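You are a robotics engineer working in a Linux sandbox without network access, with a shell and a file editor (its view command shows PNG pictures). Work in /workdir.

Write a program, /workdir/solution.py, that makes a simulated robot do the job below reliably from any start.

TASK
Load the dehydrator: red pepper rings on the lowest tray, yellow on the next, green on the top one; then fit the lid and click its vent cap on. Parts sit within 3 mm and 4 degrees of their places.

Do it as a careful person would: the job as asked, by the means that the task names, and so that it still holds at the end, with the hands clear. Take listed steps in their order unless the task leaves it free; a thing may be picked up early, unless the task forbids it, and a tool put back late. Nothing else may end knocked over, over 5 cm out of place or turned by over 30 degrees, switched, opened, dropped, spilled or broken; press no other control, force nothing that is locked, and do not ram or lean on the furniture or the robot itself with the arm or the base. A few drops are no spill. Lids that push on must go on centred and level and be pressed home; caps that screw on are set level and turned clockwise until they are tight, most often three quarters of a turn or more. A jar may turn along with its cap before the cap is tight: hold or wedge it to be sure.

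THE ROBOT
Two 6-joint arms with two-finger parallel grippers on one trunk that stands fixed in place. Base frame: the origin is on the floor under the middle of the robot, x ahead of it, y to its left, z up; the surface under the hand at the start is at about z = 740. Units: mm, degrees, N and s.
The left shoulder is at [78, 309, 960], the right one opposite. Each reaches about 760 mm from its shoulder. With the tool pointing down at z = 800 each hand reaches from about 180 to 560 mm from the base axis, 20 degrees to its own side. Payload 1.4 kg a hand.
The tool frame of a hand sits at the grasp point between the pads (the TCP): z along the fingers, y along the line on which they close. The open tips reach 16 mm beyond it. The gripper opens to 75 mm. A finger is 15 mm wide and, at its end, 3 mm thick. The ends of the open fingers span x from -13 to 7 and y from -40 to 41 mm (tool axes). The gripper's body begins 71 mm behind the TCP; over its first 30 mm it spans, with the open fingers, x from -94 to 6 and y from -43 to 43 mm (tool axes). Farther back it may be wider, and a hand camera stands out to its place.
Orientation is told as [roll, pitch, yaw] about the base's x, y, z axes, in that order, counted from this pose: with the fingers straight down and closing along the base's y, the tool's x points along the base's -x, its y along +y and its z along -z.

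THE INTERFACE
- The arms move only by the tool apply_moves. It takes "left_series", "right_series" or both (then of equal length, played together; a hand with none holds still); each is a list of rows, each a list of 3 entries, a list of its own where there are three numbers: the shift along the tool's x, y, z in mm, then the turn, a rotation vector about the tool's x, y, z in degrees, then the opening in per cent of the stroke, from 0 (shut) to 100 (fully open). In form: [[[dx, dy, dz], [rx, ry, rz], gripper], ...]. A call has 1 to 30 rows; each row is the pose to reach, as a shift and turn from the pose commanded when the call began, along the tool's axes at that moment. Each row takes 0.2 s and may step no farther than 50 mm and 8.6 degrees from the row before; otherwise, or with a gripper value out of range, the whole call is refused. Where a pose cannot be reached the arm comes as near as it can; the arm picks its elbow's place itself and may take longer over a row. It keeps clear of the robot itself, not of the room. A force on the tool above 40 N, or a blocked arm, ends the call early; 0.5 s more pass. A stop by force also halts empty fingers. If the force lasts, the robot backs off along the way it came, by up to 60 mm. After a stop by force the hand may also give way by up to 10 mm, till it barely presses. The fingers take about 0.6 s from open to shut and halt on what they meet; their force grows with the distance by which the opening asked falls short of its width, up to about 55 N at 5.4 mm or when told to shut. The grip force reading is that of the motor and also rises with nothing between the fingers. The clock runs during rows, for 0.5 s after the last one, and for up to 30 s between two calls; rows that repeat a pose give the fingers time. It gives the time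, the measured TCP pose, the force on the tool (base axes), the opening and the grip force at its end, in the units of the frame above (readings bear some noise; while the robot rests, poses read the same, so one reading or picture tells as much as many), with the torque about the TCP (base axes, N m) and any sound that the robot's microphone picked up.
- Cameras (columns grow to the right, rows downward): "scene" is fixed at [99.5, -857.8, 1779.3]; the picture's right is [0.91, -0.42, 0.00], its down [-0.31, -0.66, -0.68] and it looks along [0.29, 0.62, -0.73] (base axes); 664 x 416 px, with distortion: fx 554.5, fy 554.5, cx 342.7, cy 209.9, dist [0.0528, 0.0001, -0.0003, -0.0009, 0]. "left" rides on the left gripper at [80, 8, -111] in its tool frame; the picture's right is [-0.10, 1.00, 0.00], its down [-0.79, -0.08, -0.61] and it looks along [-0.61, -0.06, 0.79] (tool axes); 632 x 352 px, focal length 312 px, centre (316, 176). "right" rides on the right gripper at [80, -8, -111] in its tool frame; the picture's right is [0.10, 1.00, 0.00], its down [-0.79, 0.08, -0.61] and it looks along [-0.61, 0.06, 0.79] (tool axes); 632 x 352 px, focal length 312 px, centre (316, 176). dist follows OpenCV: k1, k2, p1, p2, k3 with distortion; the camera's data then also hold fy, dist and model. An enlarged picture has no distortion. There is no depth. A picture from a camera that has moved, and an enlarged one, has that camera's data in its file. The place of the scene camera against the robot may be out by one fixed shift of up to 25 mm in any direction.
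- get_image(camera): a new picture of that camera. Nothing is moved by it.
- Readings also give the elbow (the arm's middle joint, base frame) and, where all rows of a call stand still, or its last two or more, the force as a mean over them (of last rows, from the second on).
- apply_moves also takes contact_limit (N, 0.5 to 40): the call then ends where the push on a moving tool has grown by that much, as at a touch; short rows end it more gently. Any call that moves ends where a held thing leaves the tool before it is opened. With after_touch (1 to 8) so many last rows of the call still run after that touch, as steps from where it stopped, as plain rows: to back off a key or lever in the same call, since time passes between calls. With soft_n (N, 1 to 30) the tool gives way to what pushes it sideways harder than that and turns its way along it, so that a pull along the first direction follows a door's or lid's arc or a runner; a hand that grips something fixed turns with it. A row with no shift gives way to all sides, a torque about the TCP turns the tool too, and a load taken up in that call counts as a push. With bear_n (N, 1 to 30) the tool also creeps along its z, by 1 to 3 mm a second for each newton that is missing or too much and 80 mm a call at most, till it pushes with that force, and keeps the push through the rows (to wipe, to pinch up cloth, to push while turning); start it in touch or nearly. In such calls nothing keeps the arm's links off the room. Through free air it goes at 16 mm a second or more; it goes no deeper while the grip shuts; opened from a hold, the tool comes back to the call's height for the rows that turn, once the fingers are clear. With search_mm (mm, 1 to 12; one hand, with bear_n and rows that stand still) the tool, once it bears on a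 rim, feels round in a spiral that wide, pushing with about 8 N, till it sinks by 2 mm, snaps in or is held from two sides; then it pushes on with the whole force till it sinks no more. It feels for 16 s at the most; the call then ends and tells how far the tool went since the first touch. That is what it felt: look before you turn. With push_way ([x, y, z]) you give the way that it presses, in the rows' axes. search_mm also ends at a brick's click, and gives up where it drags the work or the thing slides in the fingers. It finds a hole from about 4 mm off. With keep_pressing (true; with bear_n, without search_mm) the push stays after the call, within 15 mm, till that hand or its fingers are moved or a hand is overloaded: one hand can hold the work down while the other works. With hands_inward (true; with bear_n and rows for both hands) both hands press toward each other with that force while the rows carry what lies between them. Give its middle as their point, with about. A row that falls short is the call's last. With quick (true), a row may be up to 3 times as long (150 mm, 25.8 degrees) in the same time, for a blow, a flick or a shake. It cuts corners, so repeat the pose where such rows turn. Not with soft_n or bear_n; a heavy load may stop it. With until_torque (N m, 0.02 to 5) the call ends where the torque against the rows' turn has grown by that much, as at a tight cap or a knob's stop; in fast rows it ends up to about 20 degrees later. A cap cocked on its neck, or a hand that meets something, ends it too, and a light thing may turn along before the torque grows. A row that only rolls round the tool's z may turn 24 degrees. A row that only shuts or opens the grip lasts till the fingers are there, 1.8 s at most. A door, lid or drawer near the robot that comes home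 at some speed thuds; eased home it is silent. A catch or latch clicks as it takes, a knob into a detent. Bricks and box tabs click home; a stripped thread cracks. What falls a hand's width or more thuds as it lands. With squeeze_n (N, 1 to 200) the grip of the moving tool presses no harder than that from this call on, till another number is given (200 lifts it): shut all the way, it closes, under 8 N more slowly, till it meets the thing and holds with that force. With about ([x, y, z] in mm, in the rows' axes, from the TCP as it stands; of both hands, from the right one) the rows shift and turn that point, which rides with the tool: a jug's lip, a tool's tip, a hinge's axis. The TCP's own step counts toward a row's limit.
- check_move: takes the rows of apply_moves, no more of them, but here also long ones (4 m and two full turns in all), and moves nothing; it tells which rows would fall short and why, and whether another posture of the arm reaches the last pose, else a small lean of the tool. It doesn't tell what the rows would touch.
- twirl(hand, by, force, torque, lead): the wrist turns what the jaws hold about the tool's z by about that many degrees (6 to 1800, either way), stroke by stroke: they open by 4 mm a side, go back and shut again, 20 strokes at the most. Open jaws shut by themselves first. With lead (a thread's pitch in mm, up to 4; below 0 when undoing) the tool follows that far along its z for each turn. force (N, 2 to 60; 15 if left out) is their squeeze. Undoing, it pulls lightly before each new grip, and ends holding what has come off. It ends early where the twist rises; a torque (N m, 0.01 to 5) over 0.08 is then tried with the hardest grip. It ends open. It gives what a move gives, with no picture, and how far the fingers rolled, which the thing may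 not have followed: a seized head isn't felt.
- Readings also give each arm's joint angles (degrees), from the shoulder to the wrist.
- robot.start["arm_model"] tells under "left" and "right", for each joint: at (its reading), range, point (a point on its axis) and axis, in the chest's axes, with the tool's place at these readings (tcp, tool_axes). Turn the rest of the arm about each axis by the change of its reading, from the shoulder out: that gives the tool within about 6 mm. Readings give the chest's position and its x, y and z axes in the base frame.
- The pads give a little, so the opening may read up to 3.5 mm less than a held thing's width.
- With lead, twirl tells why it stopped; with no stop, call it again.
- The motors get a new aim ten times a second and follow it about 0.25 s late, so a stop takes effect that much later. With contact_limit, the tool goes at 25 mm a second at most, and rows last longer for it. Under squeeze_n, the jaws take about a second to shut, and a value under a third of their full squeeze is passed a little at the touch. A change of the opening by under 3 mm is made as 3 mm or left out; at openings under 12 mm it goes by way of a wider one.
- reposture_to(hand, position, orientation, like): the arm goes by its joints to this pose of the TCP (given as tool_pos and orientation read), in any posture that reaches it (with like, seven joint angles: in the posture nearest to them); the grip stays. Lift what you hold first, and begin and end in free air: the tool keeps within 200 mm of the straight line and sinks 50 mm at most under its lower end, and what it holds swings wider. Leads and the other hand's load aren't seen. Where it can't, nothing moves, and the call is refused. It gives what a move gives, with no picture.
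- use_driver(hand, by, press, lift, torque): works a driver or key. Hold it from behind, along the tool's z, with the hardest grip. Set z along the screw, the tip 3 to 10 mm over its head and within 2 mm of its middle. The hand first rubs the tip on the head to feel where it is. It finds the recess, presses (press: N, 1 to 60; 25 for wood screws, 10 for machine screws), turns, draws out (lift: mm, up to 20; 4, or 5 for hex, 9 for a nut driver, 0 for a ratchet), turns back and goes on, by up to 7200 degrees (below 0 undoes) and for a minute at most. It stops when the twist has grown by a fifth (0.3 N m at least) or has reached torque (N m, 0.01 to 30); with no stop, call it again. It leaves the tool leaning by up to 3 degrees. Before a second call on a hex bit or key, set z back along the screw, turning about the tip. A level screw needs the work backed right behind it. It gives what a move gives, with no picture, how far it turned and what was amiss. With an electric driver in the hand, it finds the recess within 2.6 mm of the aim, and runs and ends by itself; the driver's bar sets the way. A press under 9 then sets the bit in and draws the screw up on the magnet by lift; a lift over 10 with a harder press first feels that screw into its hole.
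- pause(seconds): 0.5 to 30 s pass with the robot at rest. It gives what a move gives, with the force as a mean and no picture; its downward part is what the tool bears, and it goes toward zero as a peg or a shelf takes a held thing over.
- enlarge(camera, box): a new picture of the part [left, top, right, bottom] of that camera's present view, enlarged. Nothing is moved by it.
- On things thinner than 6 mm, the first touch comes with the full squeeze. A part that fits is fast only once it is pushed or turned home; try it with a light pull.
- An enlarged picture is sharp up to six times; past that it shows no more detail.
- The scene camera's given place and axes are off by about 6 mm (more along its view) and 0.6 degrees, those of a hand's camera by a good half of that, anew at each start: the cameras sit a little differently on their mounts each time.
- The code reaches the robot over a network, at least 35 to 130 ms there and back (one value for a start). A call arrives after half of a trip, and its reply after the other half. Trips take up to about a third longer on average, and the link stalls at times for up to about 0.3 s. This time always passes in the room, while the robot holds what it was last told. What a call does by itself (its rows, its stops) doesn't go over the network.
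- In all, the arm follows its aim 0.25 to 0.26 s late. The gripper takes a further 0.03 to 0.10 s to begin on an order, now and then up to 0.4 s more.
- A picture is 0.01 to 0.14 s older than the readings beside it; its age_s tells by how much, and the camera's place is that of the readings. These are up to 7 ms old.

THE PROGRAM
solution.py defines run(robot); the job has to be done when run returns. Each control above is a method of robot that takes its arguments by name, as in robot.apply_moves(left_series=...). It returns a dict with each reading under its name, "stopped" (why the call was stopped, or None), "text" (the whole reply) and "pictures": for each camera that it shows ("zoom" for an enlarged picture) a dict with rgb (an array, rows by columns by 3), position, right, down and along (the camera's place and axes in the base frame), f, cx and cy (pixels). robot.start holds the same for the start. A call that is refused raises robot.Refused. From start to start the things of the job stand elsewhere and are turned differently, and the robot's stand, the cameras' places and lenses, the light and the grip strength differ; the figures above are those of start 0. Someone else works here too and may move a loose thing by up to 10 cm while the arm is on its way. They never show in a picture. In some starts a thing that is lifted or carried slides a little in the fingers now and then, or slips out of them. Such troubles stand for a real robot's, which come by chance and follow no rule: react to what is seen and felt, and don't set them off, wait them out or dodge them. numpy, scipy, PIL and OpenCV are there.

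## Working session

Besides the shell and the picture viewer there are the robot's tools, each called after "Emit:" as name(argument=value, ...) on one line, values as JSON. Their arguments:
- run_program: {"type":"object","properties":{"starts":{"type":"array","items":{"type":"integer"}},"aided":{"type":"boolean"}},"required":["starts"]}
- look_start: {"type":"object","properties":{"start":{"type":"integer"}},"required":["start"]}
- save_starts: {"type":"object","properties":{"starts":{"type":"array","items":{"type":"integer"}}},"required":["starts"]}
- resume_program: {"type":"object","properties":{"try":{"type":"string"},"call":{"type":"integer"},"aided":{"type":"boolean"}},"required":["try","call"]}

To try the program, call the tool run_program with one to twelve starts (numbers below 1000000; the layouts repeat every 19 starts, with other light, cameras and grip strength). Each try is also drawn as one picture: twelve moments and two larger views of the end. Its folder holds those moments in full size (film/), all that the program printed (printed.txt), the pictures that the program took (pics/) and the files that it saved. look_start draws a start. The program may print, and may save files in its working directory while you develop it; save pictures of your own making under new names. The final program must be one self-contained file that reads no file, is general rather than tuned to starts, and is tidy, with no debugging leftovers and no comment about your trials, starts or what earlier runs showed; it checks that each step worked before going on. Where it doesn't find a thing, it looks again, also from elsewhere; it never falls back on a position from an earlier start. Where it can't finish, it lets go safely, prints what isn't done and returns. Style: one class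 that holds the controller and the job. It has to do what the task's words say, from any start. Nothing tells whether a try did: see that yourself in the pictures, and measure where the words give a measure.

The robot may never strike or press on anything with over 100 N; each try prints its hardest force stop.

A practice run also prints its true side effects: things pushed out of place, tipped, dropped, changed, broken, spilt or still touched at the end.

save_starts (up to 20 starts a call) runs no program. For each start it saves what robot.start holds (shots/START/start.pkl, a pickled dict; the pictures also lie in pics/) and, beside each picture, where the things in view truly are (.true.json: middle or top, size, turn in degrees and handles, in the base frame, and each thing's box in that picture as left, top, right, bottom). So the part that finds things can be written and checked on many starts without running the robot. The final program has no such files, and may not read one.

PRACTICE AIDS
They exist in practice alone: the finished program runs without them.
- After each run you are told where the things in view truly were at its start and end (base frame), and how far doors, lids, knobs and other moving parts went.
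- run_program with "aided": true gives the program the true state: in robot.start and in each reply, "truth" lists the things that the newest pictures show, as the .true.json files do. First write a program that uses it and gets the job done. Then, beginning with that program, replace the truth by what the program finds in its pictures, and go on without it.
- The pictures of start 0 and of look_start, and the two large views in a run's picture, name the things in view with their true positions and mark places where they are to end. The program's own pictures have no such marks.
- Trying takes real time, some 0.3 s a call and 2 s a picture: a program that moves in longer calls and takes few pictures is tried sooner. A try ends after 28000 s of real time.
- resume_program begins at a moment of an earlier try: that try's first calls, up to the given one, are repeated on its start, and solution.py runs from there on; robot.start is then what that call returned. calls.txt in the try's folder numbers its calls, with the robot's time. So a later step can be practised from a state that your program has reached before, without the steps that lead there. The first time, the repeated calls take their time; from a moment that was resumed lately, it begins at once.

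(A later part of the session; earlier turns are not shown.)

View /workdir/dev/m1.png

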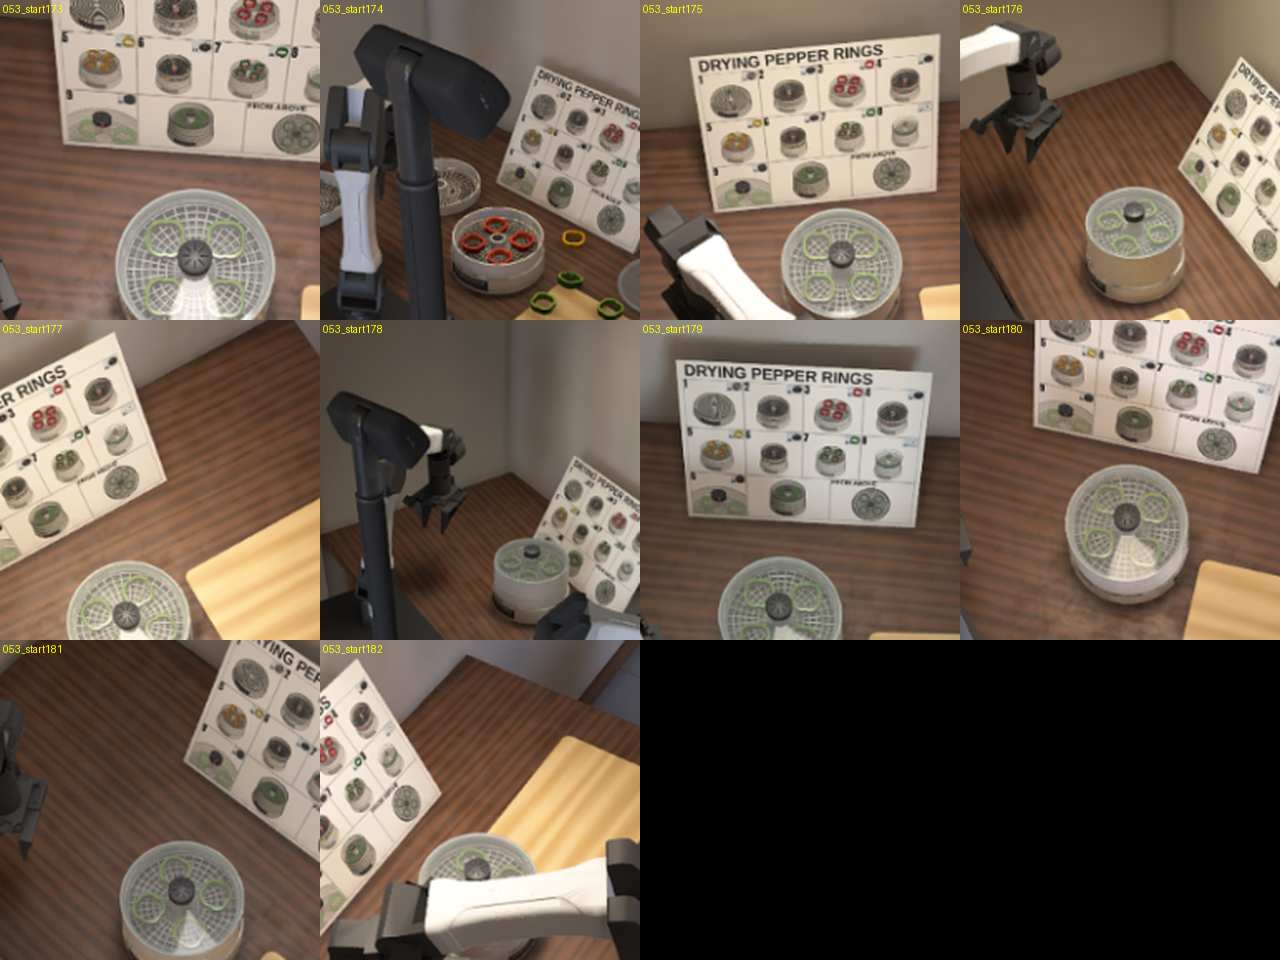

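View /workdir/dev/m2.png

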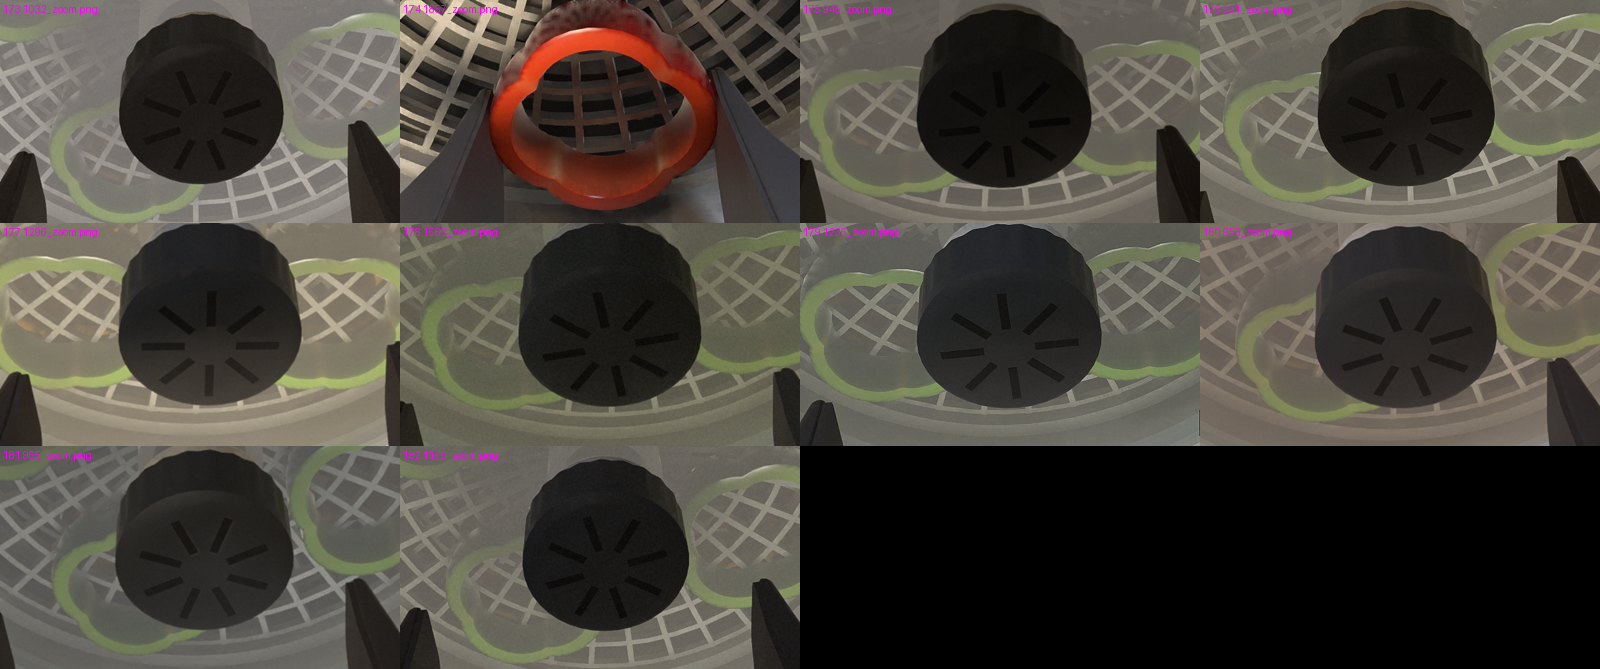

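View /workdir/dev/m3.png

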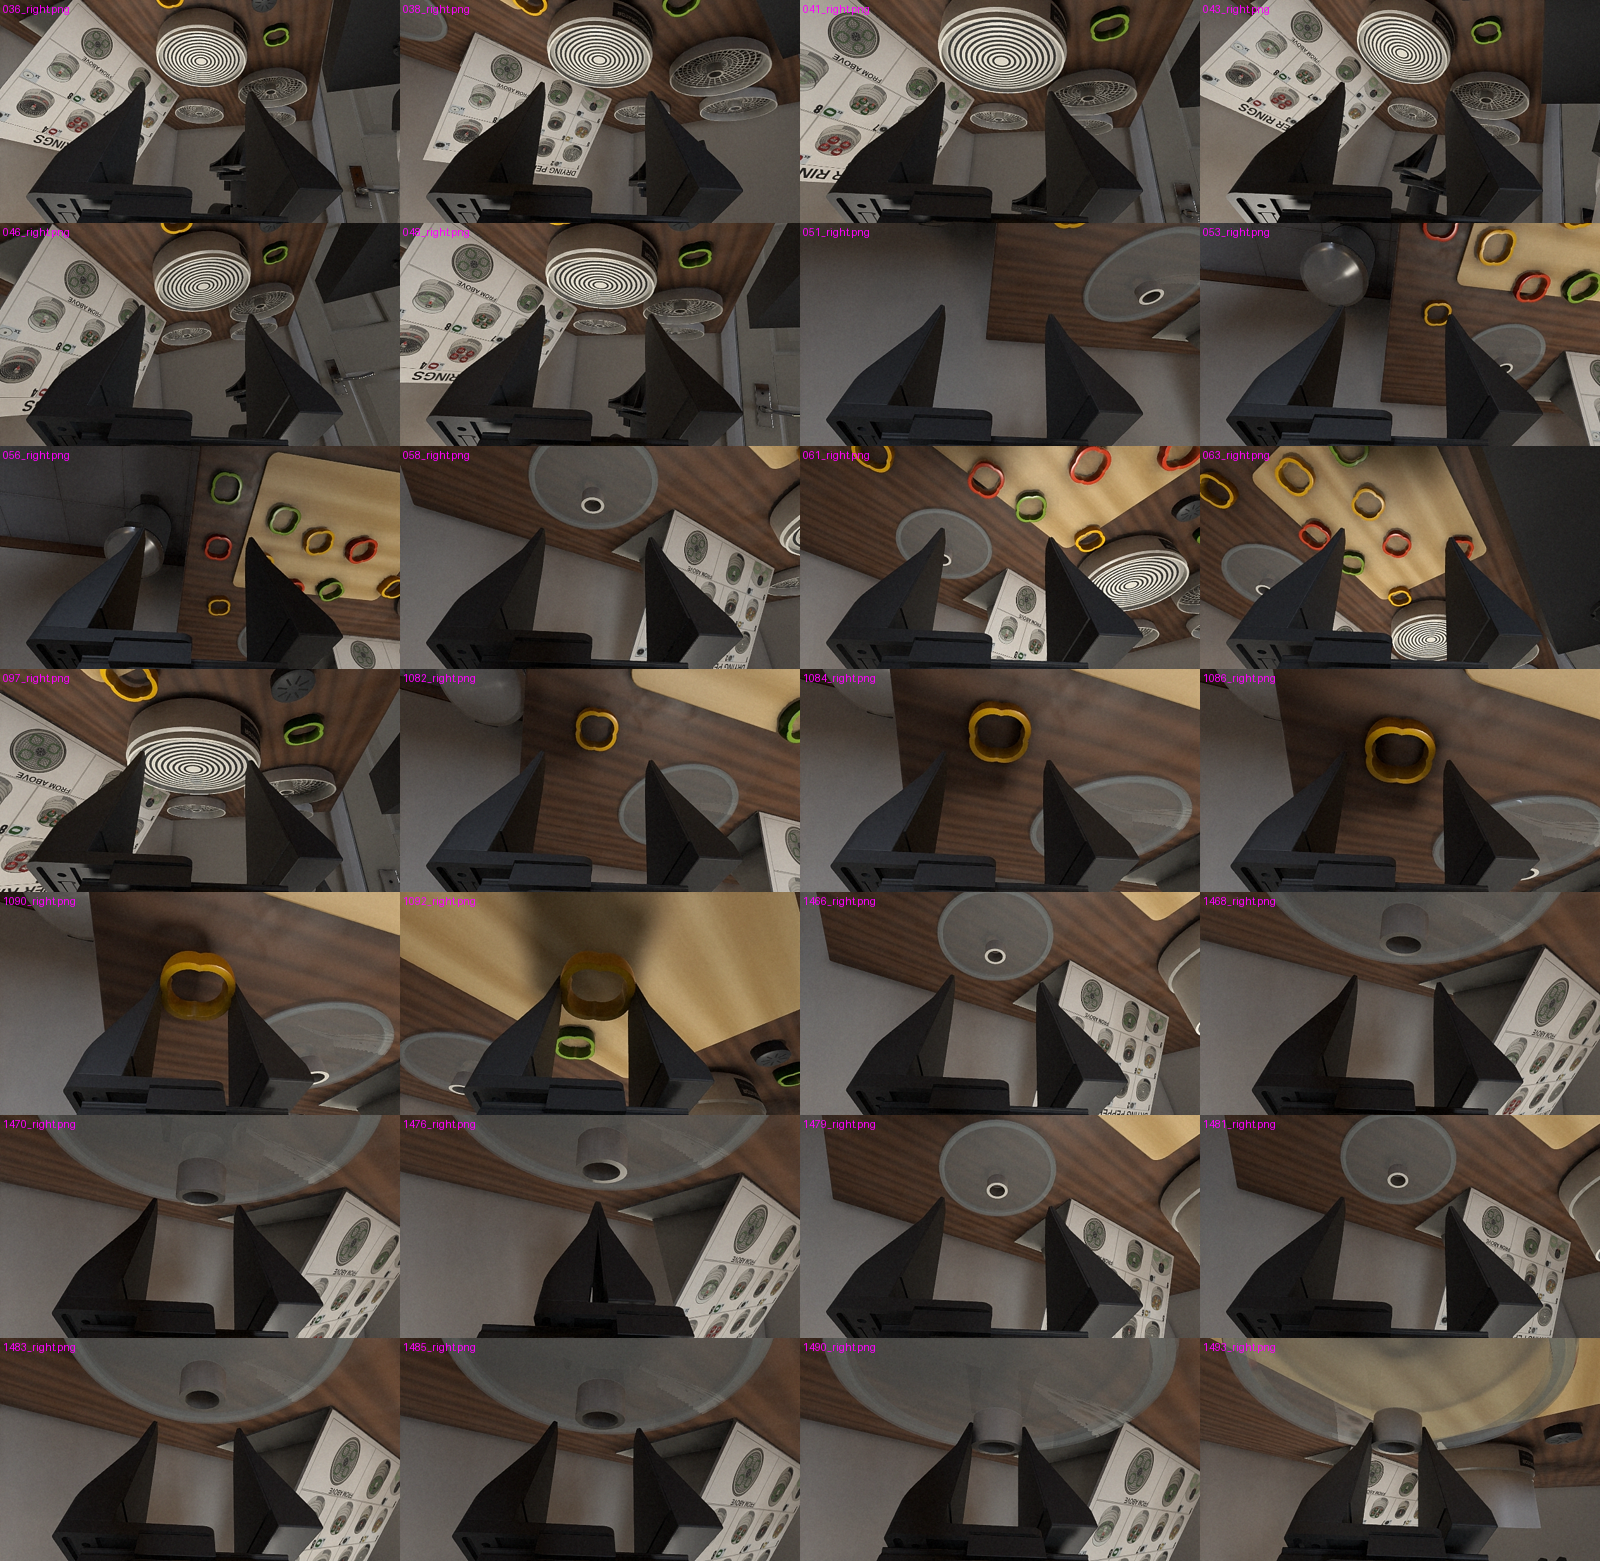

